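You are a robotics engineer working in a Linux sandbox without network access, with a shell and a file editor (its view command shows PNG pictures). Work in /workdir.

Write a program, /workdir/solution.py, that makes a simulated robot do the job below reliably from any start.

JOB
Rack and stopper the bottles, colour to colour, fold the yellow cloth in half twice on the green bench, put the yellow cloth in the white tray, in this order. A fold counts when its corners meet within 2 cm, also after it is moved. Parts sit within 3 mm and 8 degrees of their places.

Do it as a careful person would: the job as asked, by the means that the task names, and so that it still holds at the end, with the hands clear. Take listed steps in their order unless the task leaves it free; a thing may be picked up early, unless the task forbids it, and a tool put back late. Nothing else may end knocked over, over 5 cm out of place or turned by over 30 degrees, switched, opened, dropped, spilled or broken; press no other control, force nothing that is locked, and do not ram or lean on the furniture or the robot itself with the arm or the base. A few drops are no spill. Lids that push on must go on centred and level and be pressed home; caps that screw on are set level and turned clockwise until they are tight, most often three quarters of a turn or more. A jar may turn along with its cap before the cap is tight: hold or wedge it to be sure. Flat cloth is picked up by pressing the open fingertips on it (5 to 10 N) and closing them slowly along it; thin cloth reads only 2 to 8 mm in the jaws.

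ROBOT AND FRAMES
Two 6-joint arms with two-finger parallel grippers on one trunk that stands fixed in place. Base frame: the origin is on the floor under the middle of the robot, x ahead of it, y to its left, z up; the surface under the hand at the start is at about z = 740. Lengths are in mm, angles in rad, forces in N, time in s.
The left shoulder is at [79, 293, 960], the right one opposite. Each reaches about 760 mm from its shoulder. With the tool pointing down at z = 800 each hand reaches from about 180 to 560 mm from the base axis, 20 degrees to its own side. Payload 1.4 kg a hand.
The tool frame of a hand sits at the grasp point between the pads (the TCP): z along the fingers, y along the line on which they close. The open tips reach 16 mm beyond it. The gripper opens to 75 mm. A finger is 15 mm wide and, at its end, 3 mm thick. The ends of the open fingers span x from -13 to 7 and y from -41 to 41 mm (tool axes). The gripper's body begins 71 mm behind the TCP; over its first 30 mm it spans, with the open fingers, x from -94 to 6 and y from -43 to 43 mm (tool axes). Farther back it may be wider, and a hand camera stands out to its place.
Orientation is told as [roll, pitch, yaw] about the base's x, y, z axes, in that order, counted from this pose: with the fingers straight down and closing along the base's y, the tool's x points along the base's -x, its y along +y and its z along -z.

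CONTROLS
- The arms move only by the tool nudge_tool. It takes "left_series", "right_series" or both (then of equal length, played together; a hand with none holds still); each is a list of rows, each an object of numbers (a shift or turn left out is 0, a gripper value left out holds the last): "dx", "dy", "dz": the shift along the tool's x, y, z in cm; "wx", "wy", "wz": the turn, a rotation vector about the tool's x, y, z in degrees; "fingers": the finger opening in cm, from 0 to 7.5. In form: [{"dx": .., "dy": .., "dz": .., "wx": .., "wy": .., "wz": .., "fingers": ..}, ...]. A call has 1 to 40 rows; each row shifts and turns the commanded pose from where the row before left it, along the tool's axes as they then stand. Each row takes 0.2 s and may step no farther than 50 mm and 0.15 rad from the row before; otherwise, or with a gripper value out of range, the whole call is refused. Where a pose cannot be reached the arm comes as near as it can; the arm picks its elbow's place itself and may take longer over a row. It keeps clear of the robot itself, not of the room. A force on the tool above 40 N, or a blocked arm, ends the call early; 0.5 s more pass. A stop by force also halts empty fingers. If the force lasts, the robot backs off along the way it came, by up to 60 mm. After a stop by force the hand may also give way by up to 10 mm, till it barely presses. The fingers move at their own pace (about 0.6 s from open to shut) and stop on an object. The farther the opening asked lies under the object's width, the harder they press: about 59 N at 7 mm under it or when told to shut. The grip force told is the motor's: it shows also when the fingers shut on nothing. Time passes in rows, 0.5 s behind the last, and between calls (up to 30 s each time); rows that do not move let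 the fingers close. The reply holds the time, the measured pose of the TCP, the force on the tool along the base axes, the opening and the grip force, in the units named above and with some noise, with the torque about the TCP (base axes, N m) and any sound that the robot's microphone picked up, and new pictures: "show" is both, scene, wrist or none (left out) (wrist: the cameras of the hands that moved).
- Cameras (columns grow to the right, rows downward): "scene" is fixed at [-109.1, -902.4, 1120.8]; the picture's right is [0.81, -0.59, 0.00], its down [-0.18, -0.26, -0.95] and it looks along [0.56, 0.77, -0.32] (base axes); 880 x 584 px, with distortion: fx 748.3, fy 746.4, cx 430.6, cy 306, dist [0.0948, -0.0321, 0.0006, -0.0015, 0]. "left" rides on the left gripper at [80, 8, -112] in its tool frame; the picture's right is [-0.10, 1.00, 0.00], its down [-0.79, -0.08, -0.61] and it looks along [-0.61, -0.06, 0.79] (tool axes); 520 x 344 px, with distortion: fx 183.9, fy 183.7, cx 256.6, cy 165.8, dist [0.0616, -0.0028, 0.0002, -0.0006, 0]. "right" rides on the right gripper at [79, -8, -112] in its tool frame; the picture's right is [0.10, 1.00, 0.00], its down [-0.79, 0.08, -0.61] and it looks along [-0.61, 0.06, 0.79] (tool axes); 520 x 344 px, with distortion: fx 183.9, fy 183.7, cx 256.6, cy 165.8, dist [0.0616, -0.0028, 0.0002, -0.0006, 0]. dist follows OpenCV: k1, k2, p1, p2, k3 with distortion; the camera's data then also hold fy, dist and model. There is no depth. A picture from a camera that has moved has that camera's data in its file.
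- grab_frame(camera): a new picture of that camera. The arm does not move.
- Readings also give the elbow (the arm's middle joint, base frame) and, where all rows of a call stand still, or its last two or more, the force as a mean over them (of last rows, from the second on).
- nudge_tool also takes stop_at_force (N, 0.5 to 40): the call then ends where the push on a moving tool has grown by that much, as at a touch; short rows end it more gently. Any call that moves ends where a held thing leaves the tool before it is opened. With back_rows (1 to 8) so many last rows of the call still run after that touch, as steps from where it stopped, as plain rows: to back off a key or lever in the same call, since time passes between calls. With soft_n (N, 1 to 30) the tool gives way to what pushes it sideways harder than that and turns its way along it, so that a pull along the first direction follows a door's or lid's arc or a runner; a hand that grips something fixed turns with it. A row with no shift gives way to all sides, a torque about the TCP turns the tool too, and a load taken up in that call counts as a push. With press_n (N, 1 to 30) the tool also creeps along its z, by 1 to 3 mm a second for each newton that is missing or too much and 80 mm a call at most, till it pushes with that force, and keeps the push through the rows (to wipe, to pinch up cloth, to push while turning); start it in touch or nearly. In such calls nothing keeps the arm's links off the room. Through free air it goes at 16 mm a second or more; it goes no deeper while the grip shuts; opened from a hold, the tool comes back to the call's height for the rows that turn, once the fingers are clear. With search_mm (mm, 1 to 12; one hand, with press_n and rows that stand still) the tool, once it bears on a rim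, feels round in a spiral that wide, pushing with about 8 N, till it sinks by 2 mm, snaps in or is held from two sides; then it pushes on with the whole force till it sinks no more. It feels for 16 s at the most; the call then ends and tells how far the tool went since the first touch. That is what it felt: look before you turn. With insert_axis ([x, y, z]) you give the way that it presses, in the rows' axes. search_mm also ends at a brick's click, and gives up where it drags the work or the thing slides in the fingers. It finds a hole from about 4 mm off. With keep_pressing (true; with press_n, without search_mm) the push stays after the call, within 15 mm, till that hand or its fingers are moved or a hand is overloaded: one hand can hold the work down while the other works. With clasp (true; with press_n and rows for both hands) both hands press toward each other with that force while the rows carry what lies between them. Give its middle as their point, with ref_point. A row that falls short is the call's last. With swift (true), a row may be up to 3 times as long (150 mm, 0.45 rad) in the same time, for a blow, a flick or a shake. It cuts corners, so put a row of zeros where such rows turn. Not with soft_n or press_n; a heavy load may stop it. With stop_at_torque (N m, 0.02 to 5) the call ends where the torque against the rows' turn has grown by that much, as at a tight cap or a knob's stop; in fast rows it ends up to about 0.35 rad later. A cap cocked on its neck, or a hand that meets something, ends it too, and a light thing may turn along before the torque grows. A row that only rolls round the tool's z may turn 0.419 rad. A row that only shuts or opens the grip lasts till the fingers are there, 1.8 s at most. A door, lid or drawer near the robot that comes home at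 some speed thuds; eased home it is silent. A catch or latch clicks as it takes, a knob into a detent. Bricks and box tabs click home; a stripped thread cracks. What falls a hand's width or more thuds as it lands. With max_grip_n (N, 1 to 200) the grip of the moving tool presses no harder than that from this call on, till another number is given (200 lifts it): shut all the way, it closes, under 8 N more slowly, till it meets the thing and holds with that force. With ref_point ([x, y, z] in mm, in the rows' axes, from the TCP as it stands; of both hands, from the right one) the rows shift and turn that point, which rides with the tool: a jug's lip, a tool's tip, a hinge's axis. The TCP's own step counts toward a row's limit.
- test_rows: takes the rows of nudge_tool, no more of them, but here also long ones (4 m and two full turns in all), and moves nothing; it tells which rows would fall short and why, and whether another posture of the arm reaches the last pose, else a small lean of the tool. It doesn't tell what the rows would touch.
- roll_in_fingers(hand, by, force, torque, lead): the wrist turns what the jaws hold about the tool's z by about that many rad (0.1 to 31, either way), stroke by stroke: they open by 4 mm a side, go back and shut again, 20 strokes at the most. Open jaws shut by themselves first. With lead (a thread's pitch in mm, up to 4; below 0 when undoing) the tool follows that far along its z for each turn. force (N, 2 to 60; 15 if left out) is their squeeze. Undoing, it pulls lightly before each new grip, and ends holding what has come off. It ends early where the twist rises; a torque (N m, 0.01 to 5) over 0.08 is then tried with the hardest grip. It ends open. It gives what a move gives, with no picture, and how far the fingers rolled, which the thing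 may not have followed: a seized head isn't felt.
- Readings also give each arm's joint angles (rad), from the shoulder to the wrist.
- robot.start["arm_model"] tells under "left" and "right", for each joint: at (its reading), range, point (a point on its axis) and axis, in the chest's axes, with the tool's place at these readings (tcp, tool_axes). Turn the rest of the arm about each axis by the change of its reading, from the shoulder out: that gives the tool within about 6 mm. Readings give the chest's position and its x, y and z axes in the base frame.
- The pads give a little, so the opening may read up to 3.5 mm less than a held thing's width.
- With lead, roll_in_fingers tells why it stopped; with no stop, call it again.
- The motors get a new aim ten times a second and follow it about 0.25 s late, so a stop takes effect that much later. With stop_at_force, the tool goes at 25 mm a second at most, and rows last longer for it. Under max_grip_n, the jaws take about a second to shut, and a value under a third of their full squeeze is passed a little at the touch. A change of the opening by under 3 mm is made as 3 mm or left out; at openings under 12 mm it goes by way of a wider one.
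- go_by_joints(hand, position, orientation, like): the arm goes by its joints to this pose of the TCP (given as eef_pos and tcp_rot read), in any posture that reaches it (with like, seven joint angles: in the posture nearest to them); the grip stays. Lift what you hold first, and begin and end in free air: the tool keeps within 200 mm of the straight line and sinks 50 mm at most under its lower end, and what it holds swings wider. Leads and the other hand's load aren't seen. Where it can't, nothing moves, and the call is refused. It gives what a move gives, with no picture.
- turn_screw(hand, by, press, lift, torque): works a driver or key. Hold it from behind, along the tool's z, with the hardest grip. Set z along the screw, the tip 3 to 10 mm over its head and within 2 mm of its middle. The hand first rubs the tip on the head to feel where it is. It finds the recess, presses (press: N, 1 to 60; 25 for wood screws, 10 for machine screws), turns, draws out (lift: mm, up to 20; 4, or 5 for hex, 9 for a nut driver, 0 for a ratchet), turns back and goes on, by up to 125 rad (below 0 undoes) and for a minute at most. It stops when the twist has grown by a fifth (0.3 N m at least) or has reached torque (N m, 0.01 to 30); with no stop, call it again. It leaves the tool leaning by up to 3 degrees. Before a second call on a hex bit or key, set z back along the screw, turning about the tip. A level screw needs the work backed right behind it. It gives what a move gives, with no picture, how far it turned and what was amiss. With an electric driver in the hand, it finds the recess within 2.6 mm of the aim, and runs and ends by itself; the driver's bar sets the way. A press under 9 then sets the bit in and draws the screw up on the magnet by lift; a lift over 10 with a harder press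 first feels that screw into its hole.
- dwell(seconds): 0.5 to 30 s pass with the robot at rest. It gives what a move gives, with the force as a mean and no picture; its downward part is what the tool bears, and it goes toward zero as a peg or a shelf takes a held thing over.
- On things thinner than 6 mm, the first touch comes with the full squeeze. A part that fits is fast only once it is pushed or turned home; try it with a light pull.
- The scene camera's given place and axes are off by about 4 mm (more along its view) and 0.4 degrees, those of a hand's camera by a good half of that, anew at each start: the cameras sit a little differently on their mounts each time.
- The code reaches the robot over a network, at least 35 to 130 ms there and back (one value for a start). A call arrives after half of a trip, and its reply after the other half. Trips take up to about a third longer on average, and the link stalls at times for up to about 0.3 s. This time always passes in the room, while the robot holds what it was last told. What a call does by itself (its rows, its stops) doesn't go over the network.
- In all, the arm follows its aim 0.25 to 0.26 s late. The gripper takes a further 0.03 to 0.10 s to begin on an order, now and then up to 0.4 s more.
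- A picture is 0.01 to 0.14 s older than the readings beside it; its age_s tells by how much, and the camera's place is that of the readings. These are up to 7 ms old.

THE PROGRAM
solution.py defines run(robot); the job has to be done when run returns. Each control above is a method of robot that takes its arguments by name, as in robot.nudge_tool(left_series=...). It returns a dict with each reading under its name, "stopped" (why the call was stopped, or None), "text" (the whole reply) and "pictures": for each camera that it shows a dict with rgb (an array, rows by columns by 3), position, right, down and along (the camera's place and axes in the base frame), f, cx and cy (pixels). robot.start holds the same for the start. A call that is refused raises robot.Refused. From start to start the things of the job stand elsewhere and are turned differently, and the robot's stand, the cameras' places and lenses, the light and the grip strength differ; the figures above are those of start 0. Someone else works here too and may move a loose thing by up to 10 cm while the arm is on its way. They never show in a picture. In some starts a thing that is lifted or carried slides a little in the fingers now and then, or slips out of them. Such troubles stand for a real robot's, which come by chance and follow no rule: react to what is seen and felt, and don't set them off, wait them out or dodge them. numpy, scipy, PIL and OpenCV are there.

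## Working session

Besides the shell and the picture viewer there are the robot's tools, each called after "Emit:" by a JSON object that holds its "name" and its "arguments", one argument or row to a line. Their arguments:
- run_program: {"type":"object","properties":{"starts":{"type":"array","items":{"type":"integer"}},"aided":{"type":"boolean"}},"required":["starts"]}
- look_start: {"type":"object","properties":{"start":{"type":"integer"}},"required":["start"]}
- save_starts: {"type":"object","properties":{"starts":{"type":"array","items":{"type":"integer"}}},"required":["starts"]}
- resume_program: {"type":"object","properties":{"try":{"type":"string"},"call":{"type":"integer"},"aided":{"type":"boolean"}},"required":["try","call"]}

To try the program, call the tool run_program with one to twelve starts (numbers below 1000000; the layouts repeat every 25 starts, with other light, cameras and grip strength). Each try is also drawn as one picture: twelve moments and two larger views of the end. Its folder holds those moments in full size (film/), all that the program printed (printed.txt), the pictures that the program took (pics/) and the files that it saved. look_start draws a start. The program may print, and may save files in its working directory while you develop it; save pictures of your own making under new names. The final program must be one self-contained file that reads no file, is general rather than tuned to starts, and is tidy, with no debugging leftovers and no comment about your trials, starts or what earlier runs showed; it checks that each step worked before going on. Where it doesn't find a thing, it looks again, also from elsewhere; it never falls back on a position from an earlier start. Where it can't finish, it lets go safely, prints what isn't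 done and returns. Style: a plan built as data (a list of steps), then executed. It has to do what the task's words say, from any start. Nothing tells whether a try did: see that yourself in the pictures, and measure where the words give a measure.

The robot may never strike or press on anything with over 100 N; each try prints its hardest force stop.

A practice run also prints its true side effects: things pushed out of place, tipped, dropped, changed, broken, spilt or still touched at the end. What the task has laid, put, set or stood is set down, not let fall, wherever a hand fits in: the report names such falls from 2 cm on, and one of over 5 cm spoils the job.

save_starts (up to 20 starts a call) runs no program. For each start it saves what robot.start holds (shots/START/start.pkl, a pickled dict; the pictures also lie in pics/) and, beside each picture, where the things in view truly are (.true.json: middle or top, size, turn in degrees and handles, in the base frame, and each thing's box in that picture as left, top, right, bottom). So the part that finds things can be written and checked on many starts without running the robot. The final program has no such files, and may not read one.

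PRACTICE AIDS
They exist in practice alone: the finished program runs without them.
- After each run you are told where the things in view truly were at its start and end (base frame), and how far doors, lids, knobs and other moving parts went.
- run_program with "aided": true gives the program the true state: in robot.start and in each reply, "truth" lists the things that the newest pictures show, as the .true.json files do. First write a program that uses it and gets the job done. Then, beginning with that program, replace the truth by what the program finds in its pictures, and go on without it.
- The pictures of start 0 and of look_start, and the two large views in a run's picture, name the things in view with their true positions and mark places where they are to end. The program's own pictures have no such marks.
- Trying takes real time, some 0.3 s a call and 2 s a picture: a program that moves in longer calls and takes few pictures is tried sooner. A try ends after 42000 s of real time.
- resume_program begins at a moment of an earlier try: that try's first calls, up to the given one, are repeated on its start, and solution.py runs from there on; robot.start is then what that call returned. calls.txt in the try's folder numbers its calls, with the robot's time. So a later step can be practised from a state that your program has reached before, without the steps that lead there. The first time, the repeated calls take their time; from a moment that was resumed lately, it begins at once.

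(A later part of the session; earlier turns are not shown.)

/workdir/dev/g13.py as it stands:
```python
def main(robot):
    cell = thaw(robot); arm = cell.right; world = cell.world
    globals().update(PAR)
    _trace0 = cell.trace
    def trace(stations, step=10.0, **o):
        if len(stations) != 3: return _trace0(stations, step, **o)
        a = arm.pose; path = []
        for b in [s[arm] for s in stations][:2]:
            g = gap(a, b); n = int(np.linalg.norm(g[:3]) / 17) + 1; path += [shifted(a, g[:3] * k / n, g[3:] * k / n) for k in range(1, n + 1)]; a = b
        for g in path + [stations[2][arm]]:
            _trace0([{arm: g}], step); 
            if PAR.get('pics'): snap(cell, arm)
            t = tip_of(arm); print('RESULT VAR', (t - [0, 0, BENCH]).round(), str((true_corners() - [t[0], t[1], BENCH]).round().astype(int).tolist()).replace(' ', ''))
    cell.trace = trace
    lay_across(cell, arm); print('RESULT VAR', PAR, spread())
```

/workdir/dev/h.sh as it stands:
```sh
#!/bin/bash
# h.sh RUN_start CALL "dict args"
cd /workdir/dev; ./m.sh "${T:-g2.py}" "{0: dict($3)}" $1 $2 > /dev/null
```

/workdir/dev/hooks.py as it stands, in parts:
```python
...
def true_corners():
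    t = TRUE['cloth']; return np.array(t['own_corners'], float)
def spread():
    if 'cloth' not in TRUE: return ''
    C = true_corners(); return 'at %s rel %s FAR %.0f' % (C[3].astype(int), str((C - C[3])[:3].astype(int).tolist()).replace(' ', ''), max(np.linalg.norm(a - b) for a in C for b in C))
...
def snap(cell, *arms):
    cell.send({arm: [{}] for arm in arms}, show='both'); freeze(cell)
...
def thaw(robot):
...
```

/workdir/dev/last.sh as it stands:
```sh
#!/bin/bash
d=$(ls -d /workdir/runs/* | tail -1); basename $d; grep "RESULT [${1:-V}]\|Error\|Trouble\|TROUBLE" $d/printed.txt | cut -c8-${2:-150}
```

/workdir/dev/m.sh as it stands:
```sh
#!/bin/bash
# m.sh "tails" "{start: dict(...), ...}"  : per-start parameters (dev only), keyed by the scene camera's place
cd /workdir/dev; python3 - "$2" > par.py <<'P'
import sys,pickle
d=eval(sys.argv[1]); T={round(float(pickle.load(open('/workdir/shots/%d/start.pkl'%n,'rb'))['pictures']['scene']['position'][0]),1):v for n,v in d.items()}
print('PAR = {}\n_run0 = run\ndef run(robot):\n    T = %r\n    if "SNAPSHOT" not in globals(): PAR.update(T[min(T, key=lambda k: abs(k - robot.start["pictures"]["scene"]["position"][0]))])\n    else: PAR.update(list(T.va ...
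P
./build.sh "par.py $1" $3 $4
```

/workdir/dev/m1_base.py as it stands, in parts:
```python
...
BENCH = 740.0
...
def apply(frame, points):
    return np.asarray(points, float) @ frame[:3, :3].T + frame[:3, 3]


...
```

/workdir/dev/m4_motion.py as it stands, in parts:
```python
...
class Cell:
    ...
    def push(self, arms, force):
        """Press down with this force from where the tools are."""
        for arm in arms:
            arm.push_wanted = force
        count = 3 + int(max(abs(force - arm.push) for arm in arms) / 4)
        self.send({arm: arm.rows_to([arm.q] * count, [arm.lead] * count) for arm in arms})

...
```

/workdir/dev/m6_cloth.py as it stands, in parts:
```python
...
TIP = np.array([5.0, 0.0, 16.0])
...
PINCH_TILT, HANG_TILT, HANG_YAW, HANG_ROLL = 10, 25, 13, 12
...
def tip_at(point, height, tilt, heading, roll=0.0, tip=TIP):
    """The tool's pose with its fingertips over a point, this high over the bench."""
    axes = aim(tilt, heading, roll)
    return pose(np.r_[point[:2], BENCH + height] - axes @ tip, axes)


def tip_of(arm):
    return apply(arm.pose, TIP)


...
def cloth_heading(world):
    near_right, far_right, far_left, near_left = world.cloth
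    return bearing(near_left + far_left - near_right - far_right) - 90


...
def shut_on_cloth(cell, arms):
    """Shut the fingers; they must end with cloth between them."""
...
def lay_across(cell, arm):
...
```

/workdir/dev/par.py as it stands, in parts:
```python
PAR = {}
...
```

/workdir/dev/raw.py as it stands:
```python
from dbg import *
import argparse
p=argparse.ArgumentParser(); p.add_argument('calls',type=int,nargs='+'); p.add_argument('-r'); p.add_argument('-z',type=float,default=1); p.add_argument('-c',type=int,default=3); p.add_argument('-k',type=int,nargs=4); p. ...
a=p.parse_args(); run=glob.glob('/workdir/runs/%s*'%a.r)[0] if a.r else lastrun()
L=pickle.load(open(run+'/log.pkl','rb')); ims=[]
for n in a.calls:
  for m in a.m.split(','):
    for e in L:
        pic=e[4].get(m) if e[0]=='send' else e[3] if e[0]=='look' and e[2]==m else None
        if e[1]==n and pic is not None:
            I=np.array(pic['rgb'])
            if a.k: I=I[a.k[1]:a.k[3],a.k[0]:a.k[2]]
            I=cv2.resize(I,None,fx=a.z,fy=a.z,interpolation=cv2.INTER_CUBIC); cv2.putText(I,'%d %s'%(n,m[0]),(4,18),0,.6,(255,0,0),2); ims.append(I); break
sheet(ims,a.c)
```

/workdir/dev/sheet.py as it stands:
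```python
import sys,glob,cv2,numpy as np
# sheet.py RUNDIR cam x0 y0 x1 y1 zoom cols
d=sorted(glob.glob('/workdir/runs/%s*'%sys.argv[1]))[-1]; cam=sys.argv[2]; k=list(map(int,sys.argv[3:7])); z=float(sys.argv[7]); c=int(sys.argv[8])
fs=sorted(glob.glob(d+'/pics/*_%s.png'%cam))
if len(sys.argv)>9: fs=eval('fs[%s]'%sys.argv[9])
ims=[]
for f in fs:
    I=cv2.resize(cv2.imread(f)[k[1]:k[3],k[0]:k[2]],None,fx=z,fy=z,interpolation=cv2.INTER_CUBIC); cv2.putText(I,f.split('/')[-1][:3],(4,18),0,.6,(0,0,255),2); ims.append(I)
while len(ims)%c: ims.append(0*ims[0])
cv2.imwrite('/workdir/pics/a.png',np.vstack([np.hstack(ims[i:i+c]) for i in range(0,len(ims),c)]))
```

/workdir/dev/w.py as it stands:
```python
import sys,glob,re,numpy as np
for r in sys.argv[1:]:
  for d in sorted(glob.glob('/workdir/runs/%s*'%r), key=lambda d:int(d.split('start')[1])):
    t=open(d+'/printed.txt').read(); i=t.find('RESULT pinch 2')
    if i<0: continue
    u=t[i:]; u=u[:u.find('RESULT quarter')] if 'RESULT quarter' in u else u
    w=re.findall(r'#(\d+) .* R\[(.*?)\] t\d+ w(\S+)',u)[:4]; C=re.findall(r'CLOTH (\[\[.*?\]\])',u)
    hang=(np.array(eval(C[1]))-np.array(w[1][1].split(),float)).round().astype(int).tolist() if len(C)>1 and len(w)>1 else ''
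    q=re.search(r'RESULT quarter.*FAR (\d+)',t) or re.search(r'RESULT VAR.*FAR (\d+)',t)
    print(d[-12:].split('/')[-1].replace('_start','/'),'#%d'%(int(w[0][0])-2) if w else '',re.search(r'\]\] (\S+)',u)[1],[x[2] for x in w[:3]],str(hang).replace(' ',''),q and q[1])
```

View /workdir/pics/a.png

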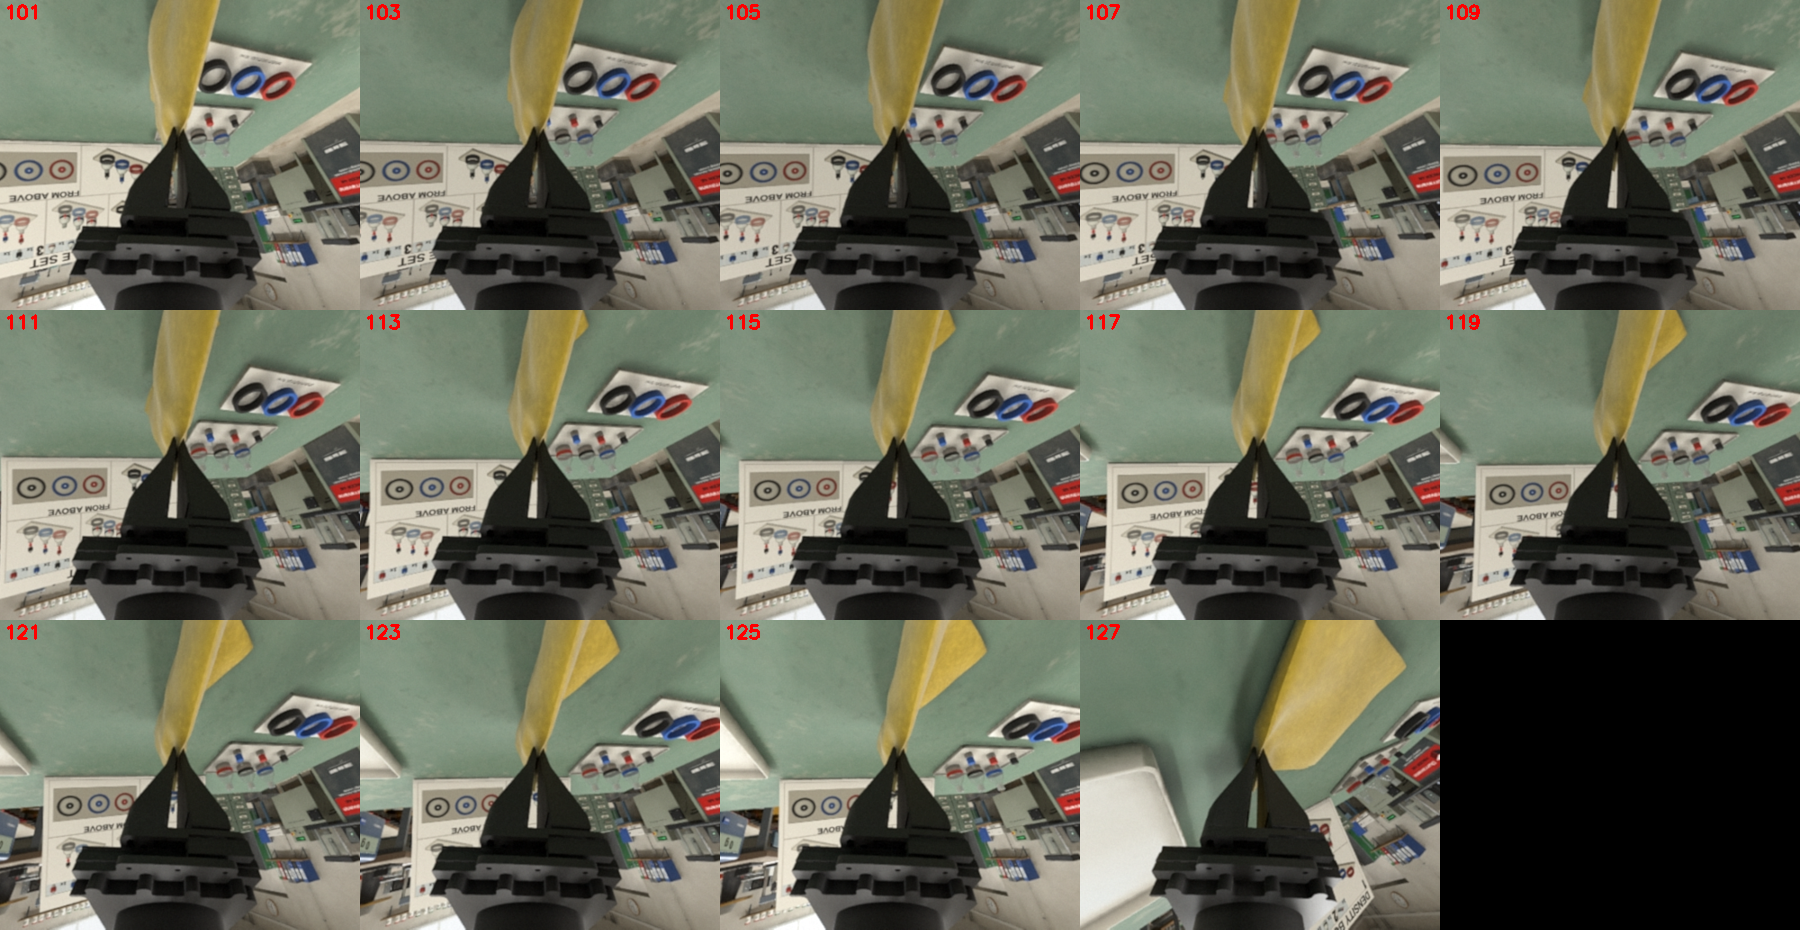

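```bash
cd /workdir/dev; cat c3.py v3.py; python3 - <<'P'
import json,glob,numpy as np
f=sorted(glob.glob('/workdir/runs/114*/pics/*scene.json'))[0]; d=json.load(open(f)); print({k:d[k] for k in d if k in('position','along')})
for p in ([390,76,915],[390,-100,740],[480,100,740],[300,100,740]):
    v=np.array(p)-d['position']; z=v@d['along']; print(p,int(d['cx']+d['f']*(v@d['right'])/z),int(d['cy']+d['f']*(v@d['down'])/z))
P
```

```text
def crel(arm): return (true_corners() - tip_of(arm) * [1, 1, 0] - UP * BENCH).round().astype(int)
def js(a): return str(np.asarray(a).tolist()).replace(' ', '')
def lay_variants(cell, variants):
    arm = cell.right; point = tip_of(arm)[:2]
    for k, (name, v) in enumerate(variants):
        tilt, yaw, roll, far = v['tilt'], v.get('yaw', 0), v.get('roll', 45), v.get('far', 170); dx = v.get('dx', 0)
        try:
            up = [tip_at(point, 30, 10, 0), tip_at(point + [0, 20], 120, v.get('tent', tilt), 0, 10)] if k == 0 else [tip_at(point + [0, -45], 130, 15, yaw / 2, 25)]
            cell.trace([{arm: s} for s in up + [tip_at(point + [x, y], h, tilt, yaw, r) for x, y, h, r in ((0, 70, 198, min(30, roll)), (dx, far, 198, roll), (dx, far - 5, 188, roll))]], step=9 if k == 0 else 14)
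            cell.grip([arm], 0, rows=1); hang = crel(arm)
            skim = [tip_at(point + [0, y], h, tilt, yaw, roll) for y, h in v.get('skim', ((-45, 118),))]
            cell.trace([{arm: s} for s in skim + [tip_at(point + [0, -140], 12, 10, yaw / 2, 32)]], step=v.get('step', 9))
            print('RESULT VAR %s t%.0f hang %s w%.1f %s' % (name, tilt, js(hang[1:3]), arm.width, spread().split('rel ')[1]))
        except Trouble as t: print('RESULT VAR', name, t)
def main(robot):
    cell = Cell(robot); find_parts(cell); go_on(cell, 7, 9); world, arm = cell.world, cell.right
    cell.move(cell.left, pose([230, 480, BENCH + 200], aim(10, 30)))
    globals()['PINCH_OPENING'] = PAR.get('open', 42)
    press_on(cell, lambda: {arm: (world.cloth[1:3].mean(0) - PAR.get('hem', HEM_INSET) * toward(cloth_heading(world)), cloth_heading(world))}, {arm: 10}, 7)
    print('RESULT inset', (true_corners()[:, :2] - tip_of(arm)[:2]).round().tolist()); true0 = true_corners(); before = world.cloth
    world.forget_cloth((5, 3, 3, 5)); shut_on_cloth(cell, [arm]); cell.look(arm, ["corner"])
    print("RESULT pinch 2", (world.cloth - before)[1:3].round(1).tolist(), arm.width, 10, 'true', (true_corners() - true0)[:, :2].round().astype(int).tolist())
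    cell.push([arm], 0)
    if arm.width > 2.5: lay_variants(cell, VARIANTS)
VARIANTS = [('A', dict(x=86, yaw=15)), ('B', dict(x=98, yaw=30)), ('C', dict(x=86, yaw=8, roll=25)), ('D', dict(x=86, yaw=15, step=40)), ('E', dict(tilt=10, step=40))]
import sys,glob,re,subprocess
lines={l.split(' ')[0].split('/')[1]:l for l in subprocess.run(['/workdir/dev/c.sh',sys.argv[1]],capture_output=True,text=True).stdout.split('\n') if l}
for s,l in lines.items():
    t=open('/workdir/runs/%s_start%s/printed.txt'%(sys.argv[1],s)).read()
    print(l,*re.findall(r'RESULT (TENT \d+)',t))
    o=[]
    for m in re.finditer(r'RESULT VAR (.*)',t):
        k=re.match(r'(\w+) t(\S+) hang \[\[(\S+?)\],\[(\S+?)\]\] w(\S+) (\S+) FAR (\d+)',m[1])
        if k:
            v=eval(k[6]); o.append('%s t%s (%s) d%d,%d F%s'%(k[1],k[2],k[3],v[1][0]-v[0][0],v[1][1]-v[0][1],k[7]))
        else: o.append(m[1][:40])
    print('    ',' | '.join(o))
{'position': [19.3, -873.3, 1142.5], 'along': [0.4721, 0.7998, -0.3706]}
[390, 76, 915] 308 184
[390, -100, 740] 370 352
[480, 100, 740] 365 290
[300, 100, 740] 248 313
```

```bash
cd /workdir/dev; python3 sheet.py 114 scene 240 160 470 370 1.6 5
```

```text
(no output)
```

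View /workdir/pics/a.png

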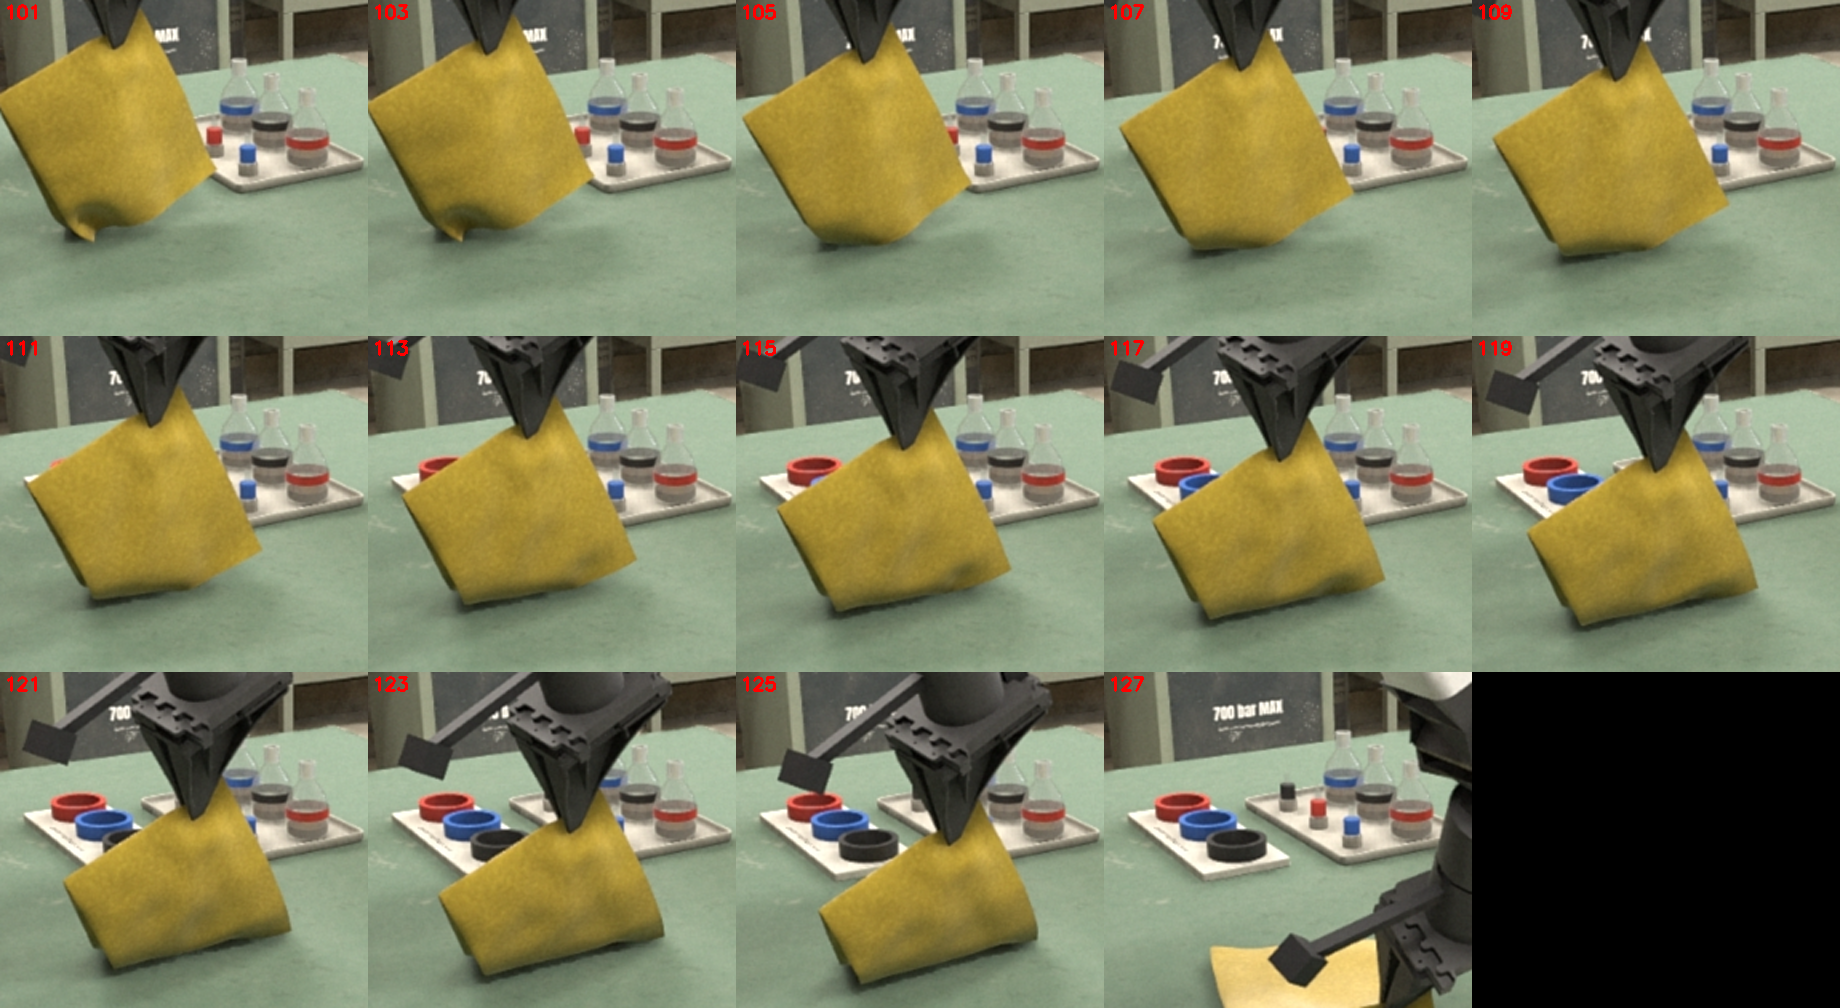

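```bash
cd /workdir/dev
cat > g14.py <<'P'
def main(robot):
    cell = thaw(robot); arm = cell.right; world = cell.world
    globals().update(PAR)
    _glide0 = cell.glide
    def glide(paths, **o):
        path = paths[arm]; h = np.array([apply(p, TIP)[2] - BENCH for p in path])
        if not (h[0] > 170 and h[-1] < 30): return _glide0(paths, **o)
        first = 0
        for cut in PAR['cuts'] + [0]:
            last = int(np.sum(h > cut)); _glide0({arm: path[first:last]}, **o); first = last
            t = tip_of(arm); print('RESULT VAR', (t - [0, 0, BENCH]).round(), str((true_corners() - [t[0], t[1], BENCH]).round().astype(int).tolist()).replace(' ', ''))
            snap(cell, arm)
    cell.glide = glide
    lay_across(cell, arm); print('RESULT VAR', PAR, spread())
P
T=g14.py ./h.sh 113_start86 74 "cuts=[140,128,115,90,50]"
```

```text
(no output)
```

Emit:
{"name": "resume_program", "arguments": {
  "try": "113_start86",
  "call": 74,
  "aided": true
}}

```text
start 86: the program ran to its end; ended at 164 s after 17 calls; force stops 0; side effects: none; picture: runs/115_start86/film.png
truly, at the start (base frame, mm): bottle rack middle [440.0, 260.0, 753.0], turned -90.0 degrees; red density bottle middle [630.0, 167.0, 783.0], turned -89.0 degrees; red stopper middle [559.0, 238.0, 765.0], turned -89.0 degrees; blue density bottle middle [627.0, 311.0, 783.0], turned -89.0 degrees; blue stopper middle [560.0, 166.0, 765.0], turned -89.0 degrees; black density bottle middle [629.0, 239.0, 783.0], turned -89.0 degrees; black stopper middle [557.0, 310.0, 765.0], turned -89.0 degrees; yellow cloth middle [514.0, -60.0, 741.0], its own corners [[367.0, -226.0, 741.0], [664.0, -229.0, 742.0], [662.0, 110.0, 741.0], [364.0, 106.0, 746.0]], 100% lying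 open; green bench top [520.0, -60.0, 740.0], turned -90.0 degrees; cloth tray top [510.0, -390.0, 744.0], turned -90.0 degrees
truly, at the end (base frame, mm): bottle rack middle [440.0, 260.0, 753.0], turned -90.0 degrees; red density bottle middle [630.0, 167.0, 783.0], turned -89.0 degrees; red stopper middle [559.0, 238.0, 765.0], turned -89.0 degrees; blue density bottle middle [627.0, 311.0, 783.0], turned -89.0 degrees; blue stopper middle [560.0, 166.0, 765.0], turned -89.0 degrees; black density bottle middle [629.0, 239.0, 783.0], turned -89.0 degrees; black stopper middle [557.0, 310.0, 765.0], turned -89.0 degrees; yellow cloth middle [383.0, -120.0, 745.0], its own corners [[477.0, -73.0, 743.0], [479.0, -76.0, 741.0], [473.0, -60.0, 744.0], [472.0, -62.0, 743.0]], 27% lying open; green bench top [520.0, -60.0, 740.0], turned -90.0 degrees; cloth tray top [510.0, -390.0, 744.0], turned -90.0 degrees; white tray middle [510.0, -390.0, 752.0], turned -90.0 degrees; density bottle leaflet middle [798.0, -60.0, 873.0], turned -91.0 degrees
```

```bash
cd /workdir/dev; ./last.sh; python3 sheet.py 115 scene 260 190 500 400 1.4 5 0:5; cp ../pics/a.png ../pics/b.png; python3 sheet.py 115 right 140 0 450 240 1.084 5 0:5; python3 -c "
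import cv2,numpy as np
a=cv2.imread('/workdir/pics/a.png');b=cv2.imread('/workdir/pics/b.png');w=min(a.shape[1],b.shape[1]);cv2.imwrite('/workdir/pics/a.png',np.vstack([b[:,:w],a[:,:w]]))"
```

```text
115_start86
VAR [390. -38. 140.] [[95,19,17],[96,13,15],[94,33,17],[90,23,9]]
VAR [391. -69. 130.] [[95,30,9],[96,25,7],[93,43,9],[90,36,3]]
VAR [ 390. -104.  118.] [[94,44,4],[96,39,2],[92,54,2],[91,52,1]]
VAR [ 390. -127.   93.] [[94,63,3],[96,59,1],[92,74,4],[91,73,3]]
VAR [ 391. -159.   56.] [[92,92,3],[95,88,1],[90,103,4],[89,102,3]]
VAR [ 390. -196.   16.] [[86,122,3],[89,119,1],[83,135,4],[82,133,3]]
VAR {'cuts': [140, 128, 115, 90, 50]} at [472 -62 743] rel [[5,-11,0],[7,-14,-2],[1,2,1]] FAR 17
```

View /workdir/pics/a.png

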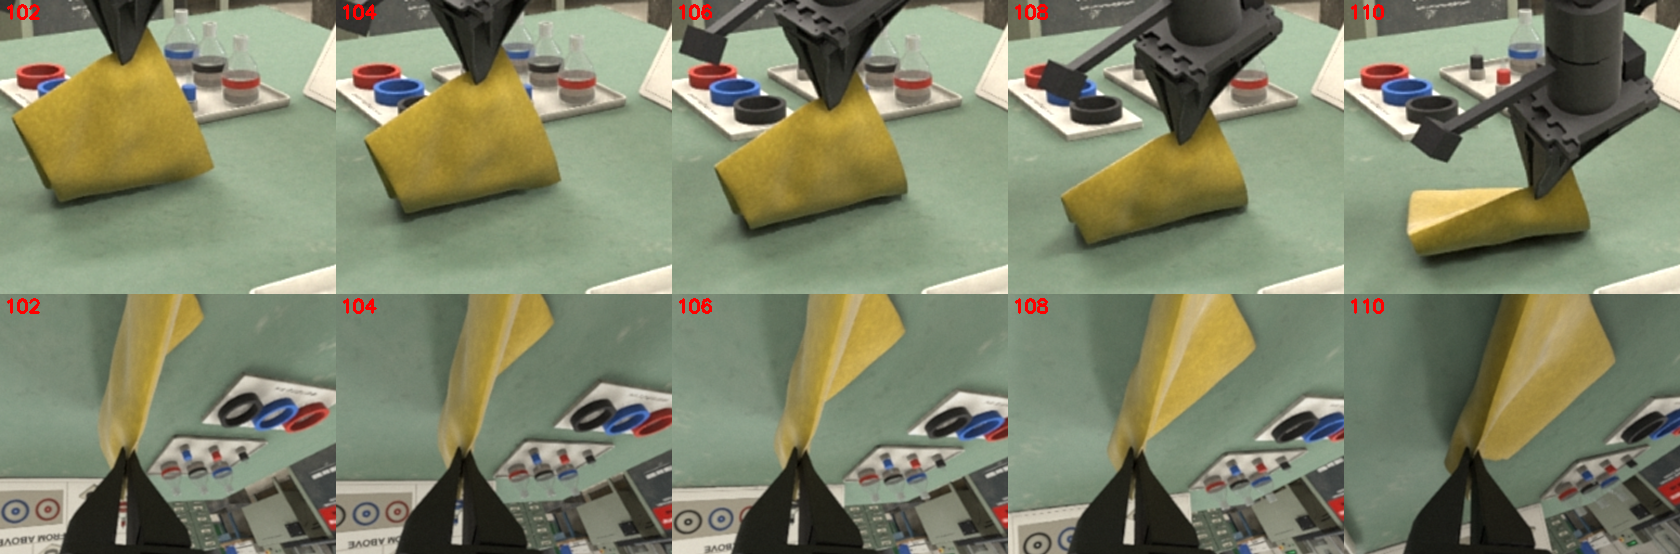

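```bash
cd /workdir/dev; sed -i 's/^            snap(cell, arm)/            if PAR.get("pics"): snap(cell, arm)/' g14.py; T=g14.py ./h.sh 113_start86 74 "cuts=[120],pics=1"
```

```text
(no output)
```

Emit:
{"name": "resume_program", "arguments": {
  "try": "113_start86",
  "call": 74,
  "aided": true
}}

```text
start 86: the program ran to its end; ended at 159 s after 9 calls; force stops 0; side effects: none; picture: runs/116_start86/film.png
truly, at the start (base frame, mm): bottle rack middle [440.0, 260.0, 753.0], turned -90.0 degrees; red density bottle middle [630.0, 167.0, 783.0], turned -89.0 degrees; red stopper middle [559.0, 238.0, 765.0], turned -89.0 degrees; blue density bottle middle [627.0, 311.0, 783.0], turned -89.0 degrees; blue stopper middle [560.0, 166.0, 765.0], turned -89.0 degrees; black density bottle middle [629.0, 239.0, 783.0], turned -89.0 degrees; black stopper middle [557.0, 310.0, 765.0], turned -89.0 degrees; yellow cloth middle [514.0, -60.0, 741.0], its own corners [[367.0, -226.0, 741.0], [664.0, -229.0, 742.0], [662.0, 110.0, 741.0], [364.0, 106.0, 746.0]], 100% lying open; green bench top [520.0, -60.0, 740.0], turned -90.0 degrees; cloth tray top [510.0, -390.0, 744.0], turned -90.0 degrees
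truly, at the end (base frame, mm): bottle rack middle [440.0, 260.0, 753.0], turned -90.0 degrees; red density bottle middle [630.0, 167.0, 783.0], turned -89.0 degrees; red stopper middle [559.0, 238.0, 765.0], turned -89.0 degrees; blue density bottle middle [627.0, 311.0, 783.0], turned -89.0 degrees; blue stopper middle [560.0, 166.0, 765.0], turned -89.0 degrees; black density bottle middle [629.0, 239.0, 783.0], turned -89.0 degrees; black stopper middle [557.0, 310.0, 765.0], turned -89.0 degrees; yellow cloth middle [384.0, -121.0, 745.0], its own corners [[477.0, -73.0, 743.0], [480.0, -76.0, 741.0], [474.0, -61.0, 744.0], [474.0, -62.0, 743.0]], 27% lying open; green bench top [520.0, -60.0, 740.0], turned -90.0 degrees; cloth tray top [510.0, -390.0, 744.0], turned -90.0 degrees; white tray middle [510.0, -390.0, 752.0], turned -90.0 degrees; density bottle leaflet middle [798.0, -60.0, 873.0], turned -91.0 degrees
```

```bash
cd /workdir/dev; ./last.sh; python3 w.py 113 | cut -c1-120
```

```text
116_start86
VAR [389. -96. 120.] [[94,41,4],[97,36,3],[93,50,3],[92,50,1]]
VAR [ 392. -197.   16.] [[85,124,3],[88,121,1],[82,134,4],[82,134,3]]
VAR {'cuts': [120], 'pics': 1} at [474 -62 743] rel [[3,-11,0],[6,-14,-2],[0,1,1]] FAR 16
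113/75 #66 4.8 ['4.8', '4.4', '4.4'] [[96,-167,-201],[100,-171,-202],[100,-164,-198],[98,-166,-199]] 9
113/76 #74 5.8 ['5.8', '3.5', '3.2'] [[93,-157,-193],[109,-190,-193],[100,-162,-190],[99,-159,-192]] 36
113/77 #80 3.6 ['3.6', '3.6', '3.6'] [[94,-170,-197],[98,-177,-199],[99,-164,-195],[95,-165,-197]] 13
113/78 #64 5.2 ['5.2', '5.2', '5.0'] [[71,-149,-200],[82,-161,-201],[82,-149,-197],[80,-151,-199]] 15
113/79 #90 5.6 ['5.6', '5.6', '5.6'] [[76,-151,-202],[87,-166,-203],[88,-156,-200],[86,-155,-201]] 18
113/80 #66 3.9 ['3.9', '3.9', '3.9'] [[61,-144,-191],[74,-155,-192],[72,-146,-189],[70,-147,-190]] 18
113/81 #74 4.6 ['4.5', '4.1', '4.1'] [[105,1,-138],[107,-6,-137],[115,-5,-118],[98,2,-144]] 9
113/82 #66 4.8 ['3.5', '3.2', '3.2'] [[94,13,-147],[100,6,-140],[113,11,-118],[106,6,-134]] 24
113/83 #78 6.4 ['6.1', '3.5', '3.2'] [[94,-170,-202],[98,-175,-203],[98,-163,-199],[96,-165,-200]] 13
113/84 #66 3.3 ['3.3', '3.3', '3.3'] [[94,-170,-202],[99,-175,-203],[104,-168,-199],[97,-166,-200]] 11
113/85 #107 3.6 ['3.6', '3.3', '3.3'] [[101,-170,-199],[110,-200,-199],[97,-167,-197],[93,-165,-198]] 39
113/86 #74 3.0 ['3.0', '3.0', '3.0'] [[90,-157,-202],[102,-188,-202],[86,-152,-201],[86,-150,-202]] 41
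```

```bash
cd /workdir/dev; T=g14.py ./h.sh 113_start86 74 "cuts=[],pics=1"
```

```text
(no output)
```

Emit:
{"name": "resume_program", "arguments": {
  "try": "113_start86",
  "call": 74,
  "aided": true
}}

```text
start 86: the program ran to its end; ended at 153 s after 8 calls; force stops 0; side effects: none; picture: runs/117_start86/film.png
truly, at the start (base frame, mm): bottle rack middle [440.0, 260.0, 753.0], turned -90.0 degrees; red density bottle middle [630.0, 167.0, 783.0], turned -89.0 degrees; red stopper middle [559.0, 238.0, 765.0], turned -89.0 degrees; blue density bottle middle [627.0, 311.0, 783.0], turned -89.0 degrees; blue stopper middle [560.0, 166.0, 765.0], turned -89.0 degrees; black density bottle middle [629.0, 239.0, 783.0], turned -89.0 degrees; black stopper middle [557.0, 310.0, 765.0], turned -89.0 degrees; yellow cloth middle [514.0, -60.0, 741.0], its own corners [[367.0, -226.0, 741.0], [664.0, -229.0, 742.0], [662.0, 110.0, 741.0], [364.0, 106.0, 746.0]], 100% lying open; green bench top [520.0, -60.0, 740.0], turned -90.0 degrees; cloth tray top [510.0, -390.0, 744.0], turned -90.0 degrees
truly, at the end (base frame, mm): bottle rack middle [440.0, 260.0, 753.0], turned -90.0 degrees; red density bottle middle [630.0, 167.0, 783.0], turned -89.0 degrees; red stopper middle [559.0, 238.0, 765.0], turned -89.0 degrees; blue density bottle middle [627.0, 311.0, 783.0], turned -89.0 degrees; blue stopper middle [560.0, 166.0, 765.0], turned -89.0 degrees; black density bottle middle [629.0, 239.0, 783.0], turned -89.0 degrees; black stopper middle [557.0, 310.0, 765.0], turned -89.0 degrees; yellow cloth middle [386.0, -121.0, 745.0], its own corners [[480.0, -75.0, 743.0], [482.0, -77.0, 741.0], [476.0, -62.0, 744.0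], [475.0, -64.0, 742.0]], 27% lying open; green bench top [520.0, -60.0, 740.0], turned -90.0 degrees; cloth tray top [510.0, -390.0, 744.0], turned -90.0 degrees; white tray middle [510.0, -390.0, 752.0], turned -90.0 degrees; density bottle leaflet middle [798.0, -60.0, 873.0], turned -91.0 degrees
```

```bash
cd /workdir/dev; ./last.sh; grep "^#7[5-8]" ../runs/117*/printed.txt | cut -c1-130; grep -A1 "^#7[57]" ../runs/117*/printed.txt | grep CLOTH
```

```text
117_start86
VAR [ 394. -196.   17.] [[86,121,3],[88,119,1],[82,133,4],[81,131,2]]
VAR {'cuts': [], 'pics': 1} at [475 -64 742] rel [[5,-11,1],[7,-13,-1],[1,2,2]] FAR 16
#75 130s grip<shut_on_cloth:1483<shut_on_cloth:1842 R[392.2 -58.5 761.4] t10 w3.0 F[ 0. -0.  5.] 
#76 131s push<lay_across:1566 R[392.2 -58.4 761.8] t10 w3.0 F[ 0. -1.  3.] 
#77 139s trace<lay_across:1579 R[389.3  89.6 939.4] t27 w3.0 F[3. 4. 0.] 
#78 147s trace<lay_across:1579 R[ 395.8 -201.   775.2] t32 w3.0 F[-3.  0.  1.] 
   CLOTH [[431, -204, 741], [436, -206, 744], [436, 90, 742], [434, 91, 741]] {'centre': [361.0, -57.0, 743.0], 'corners': [[436.0, 90.0, 742.0], [288.0, 97.0, 748.0], [290.0, -211.0, 753.0], [436.0, -206.0, 744.0]], 'top_z': 767.0, 'lies_open': 0.46}
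   CLOTH [[483, 110, 797], [482, 101, 794], [487, 117, 799], [478, 110, 789]] 
```

```bash
cd /workdir/dev; python3 raw.py 84 86 88 -r 113_start86 -m right -k 130 0 430 170 -z 2 -c 3; cp ../pics/a.png ../pics/b.png; python3 raw.py 83 85 87 -r 113_start76 -m right -k 130 0 430 170 -z 2 -c 3; python3 -c "
import cv2,numpy as np
a=cv2.imread('/workdir/pics/a.png');b=cv2.imread('/workdir/pics/b.png');w=min(a.shape[1],b.shape[1]);cv2.imwrite('/workdir/pics/a.png',np.vstack([b[:,:w],a[:,:w]]))"
```

```text
(no output)
```

View /workdir/pics/a.png

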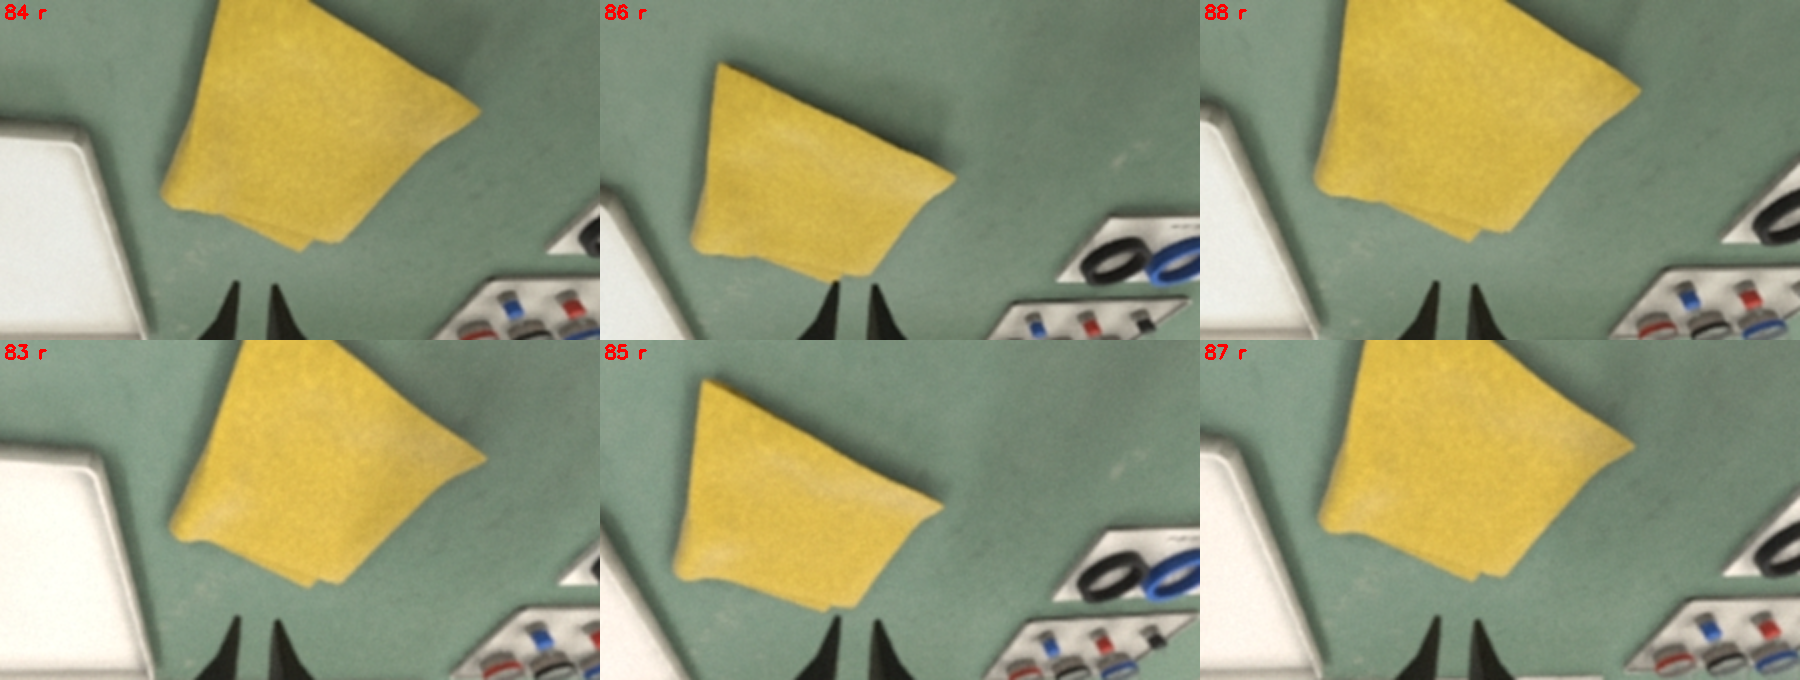

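```bash
cd /workdir/dev; cat > g15.py <<'P'
def main(robot):
    cell = thaw(robot); arm = cell.right; world = cell.world; heading = cloth_heading(world)
    shut_on_cloth(cell, [arm]); cell.push([arm], 0); point = tip_of(arm)[:2]
    def go(*poses):
        cell.trace([{arm: p} for p in poses], step=9); snap(cell, arm); t = tip_of(arm); print('RESULT VAR', (t - [0, 0, BENCH]).round(), str((true_corners() - [t[0], t[1], BENCH]).round().astype(int).tolist()).replace(' ', ''))
    at = lambda y, h, yaw=13, roll=12: tip_at(point + [0, y], h, 25, yaw, roll)
    go(tip_at(point, 30, PINCH_TILT, heading), tip_at(point + [0, 20], 120, HANG_TILT, heading, 10), at(70, 198))
    go(at(140, 198, roll=15)); go(at(70, 198, 58, 0)); go(at(70, 225, 58, 0)); go(at(70, 225, 58, 25)); go(at(70, 225, 58, -15)); go(at(70, 225, 13, 12)); go(at(70, 190, 58, 12))
P
T=g15.py ./h.sh 113_start86 74 "a=1"
```

```text
(no output)
```

Emit:
{"name": "resume_program", "arguments": {
  "try": "113_start86",
  "call": 74,
  "aided": true
}}

```text
start 86: the program ran to its end; ended at 171 s after 18 calls; force stops 0; side effects: bottle cloth is still touched; picture: runs/118_start86/film.png
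truly, at the start (base frame, mm): bottle rack middle [440.0, 260.0, 753.0], turned -90.0 degrees; red density bottle middle [630.0, 167.0, 783.0], turned -89.0 degrees; red stopper middle [559.0, 238.0, 765.0], turned -89.0 degrees; blue density bottle middle [627.0, 311.0, 783.0], turned -89.0 degrees; blue stopper middle [560.0, 166.0, 765.0], turned -89.0 degrees; black density bottle middle [629.0, 239.0, 783.0], turned -89.0 degrees; black stopper middle [557.0, 310.0, 765.0], turned -89.0 degrees; yellow cloth middle [514.0, -60.0, 741.0], its own corners [[367.0, -226.0, 741.0], [664.0, -229.0, 742.0], [662.0, 110.0, 741.0], [364.0, 106.0, 746.0]], 100% lying open; green bench top [520.0, -60.0, 740.0], turned -90.0 degrees; cloth tray top [510.0, -390.0, 744.0], turned -90.0 degrees
truly, at the end (base frame, mm): bottle rack middle [440.0, 260.0, 753.0], turned -90.0 degrees; red density bottle middle [630.0, 167.0, 783.0], turned -89.0 degrees; red stopper middle [559.0, 238.0, 765.0], turned -89.0 degrees; blue density bottle middle [627.0, 311.0, 783.0], turned -89.0 degrees; blue stopper middle [560.0, 166.0, 765.0], turned -89.0 degrees; black density bottle middle [629.0, 239.0, 783.0], turned -89.0 degrees; black stopper middle [557.0, 310.0, 765.0], turned -89.0 degrees; yellow cloth middle [382.0, 12.0, 848.0], its own corners [[408.0, 86.0, 789.0], [424.0, 88.0, 795.0], [399.0, 120.0, 819.0], [398.0, 83.0, 783.0]], 9% lying open; green bench top [520.0, -60.0, 740.0], turned -90.0 degrees; cloth tray top [510.0, -390.0, 744.0], turned -90.0 degrees; bottle tray middle [599.0, 238.0, 748.0], turned -89.0 degrees; density bottle leaflet middle [798.0, -60.0, 873.0], turned -91.0 degrees
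```

```bash
cd /workdir/dev; ./last.sh; python3 sheet.py 118 scene 230 140 410 330 2.4 4
```

```text
118_start86
VAR [390.   8. 196.] [[95,18,72],[93,11,69],[99,25,75],[90,16,64]]
VAR [390.  81. 197.] [[95,16,72],[94,9,70],[98,21,76],[90,14,64]]
VAR [389.  11. 194.] [[44,90,69],[48,79,64],[36,99,70],[43,87,62]]
VAR [390.  11. 224.] [[44,91,100],[48,80,95],[37,100,101],[43,88,93]]
VAR [392.  12. 228.] [[57,78,101],[62,71,97],[60,82,112],[51,75,94]]
VAR [389.  12. 223.] [[16,87,89],[24,81,89],[17,107,102],[17,84,82]]
VAR [391.  13. 225.] [[61,45,83],[76,33,90],[75,78,113],[53,47,77]]
VAR [390.  11. 190.] [[18,75,49],[34,77,55],[9,109,79],[8,72,43]]
```

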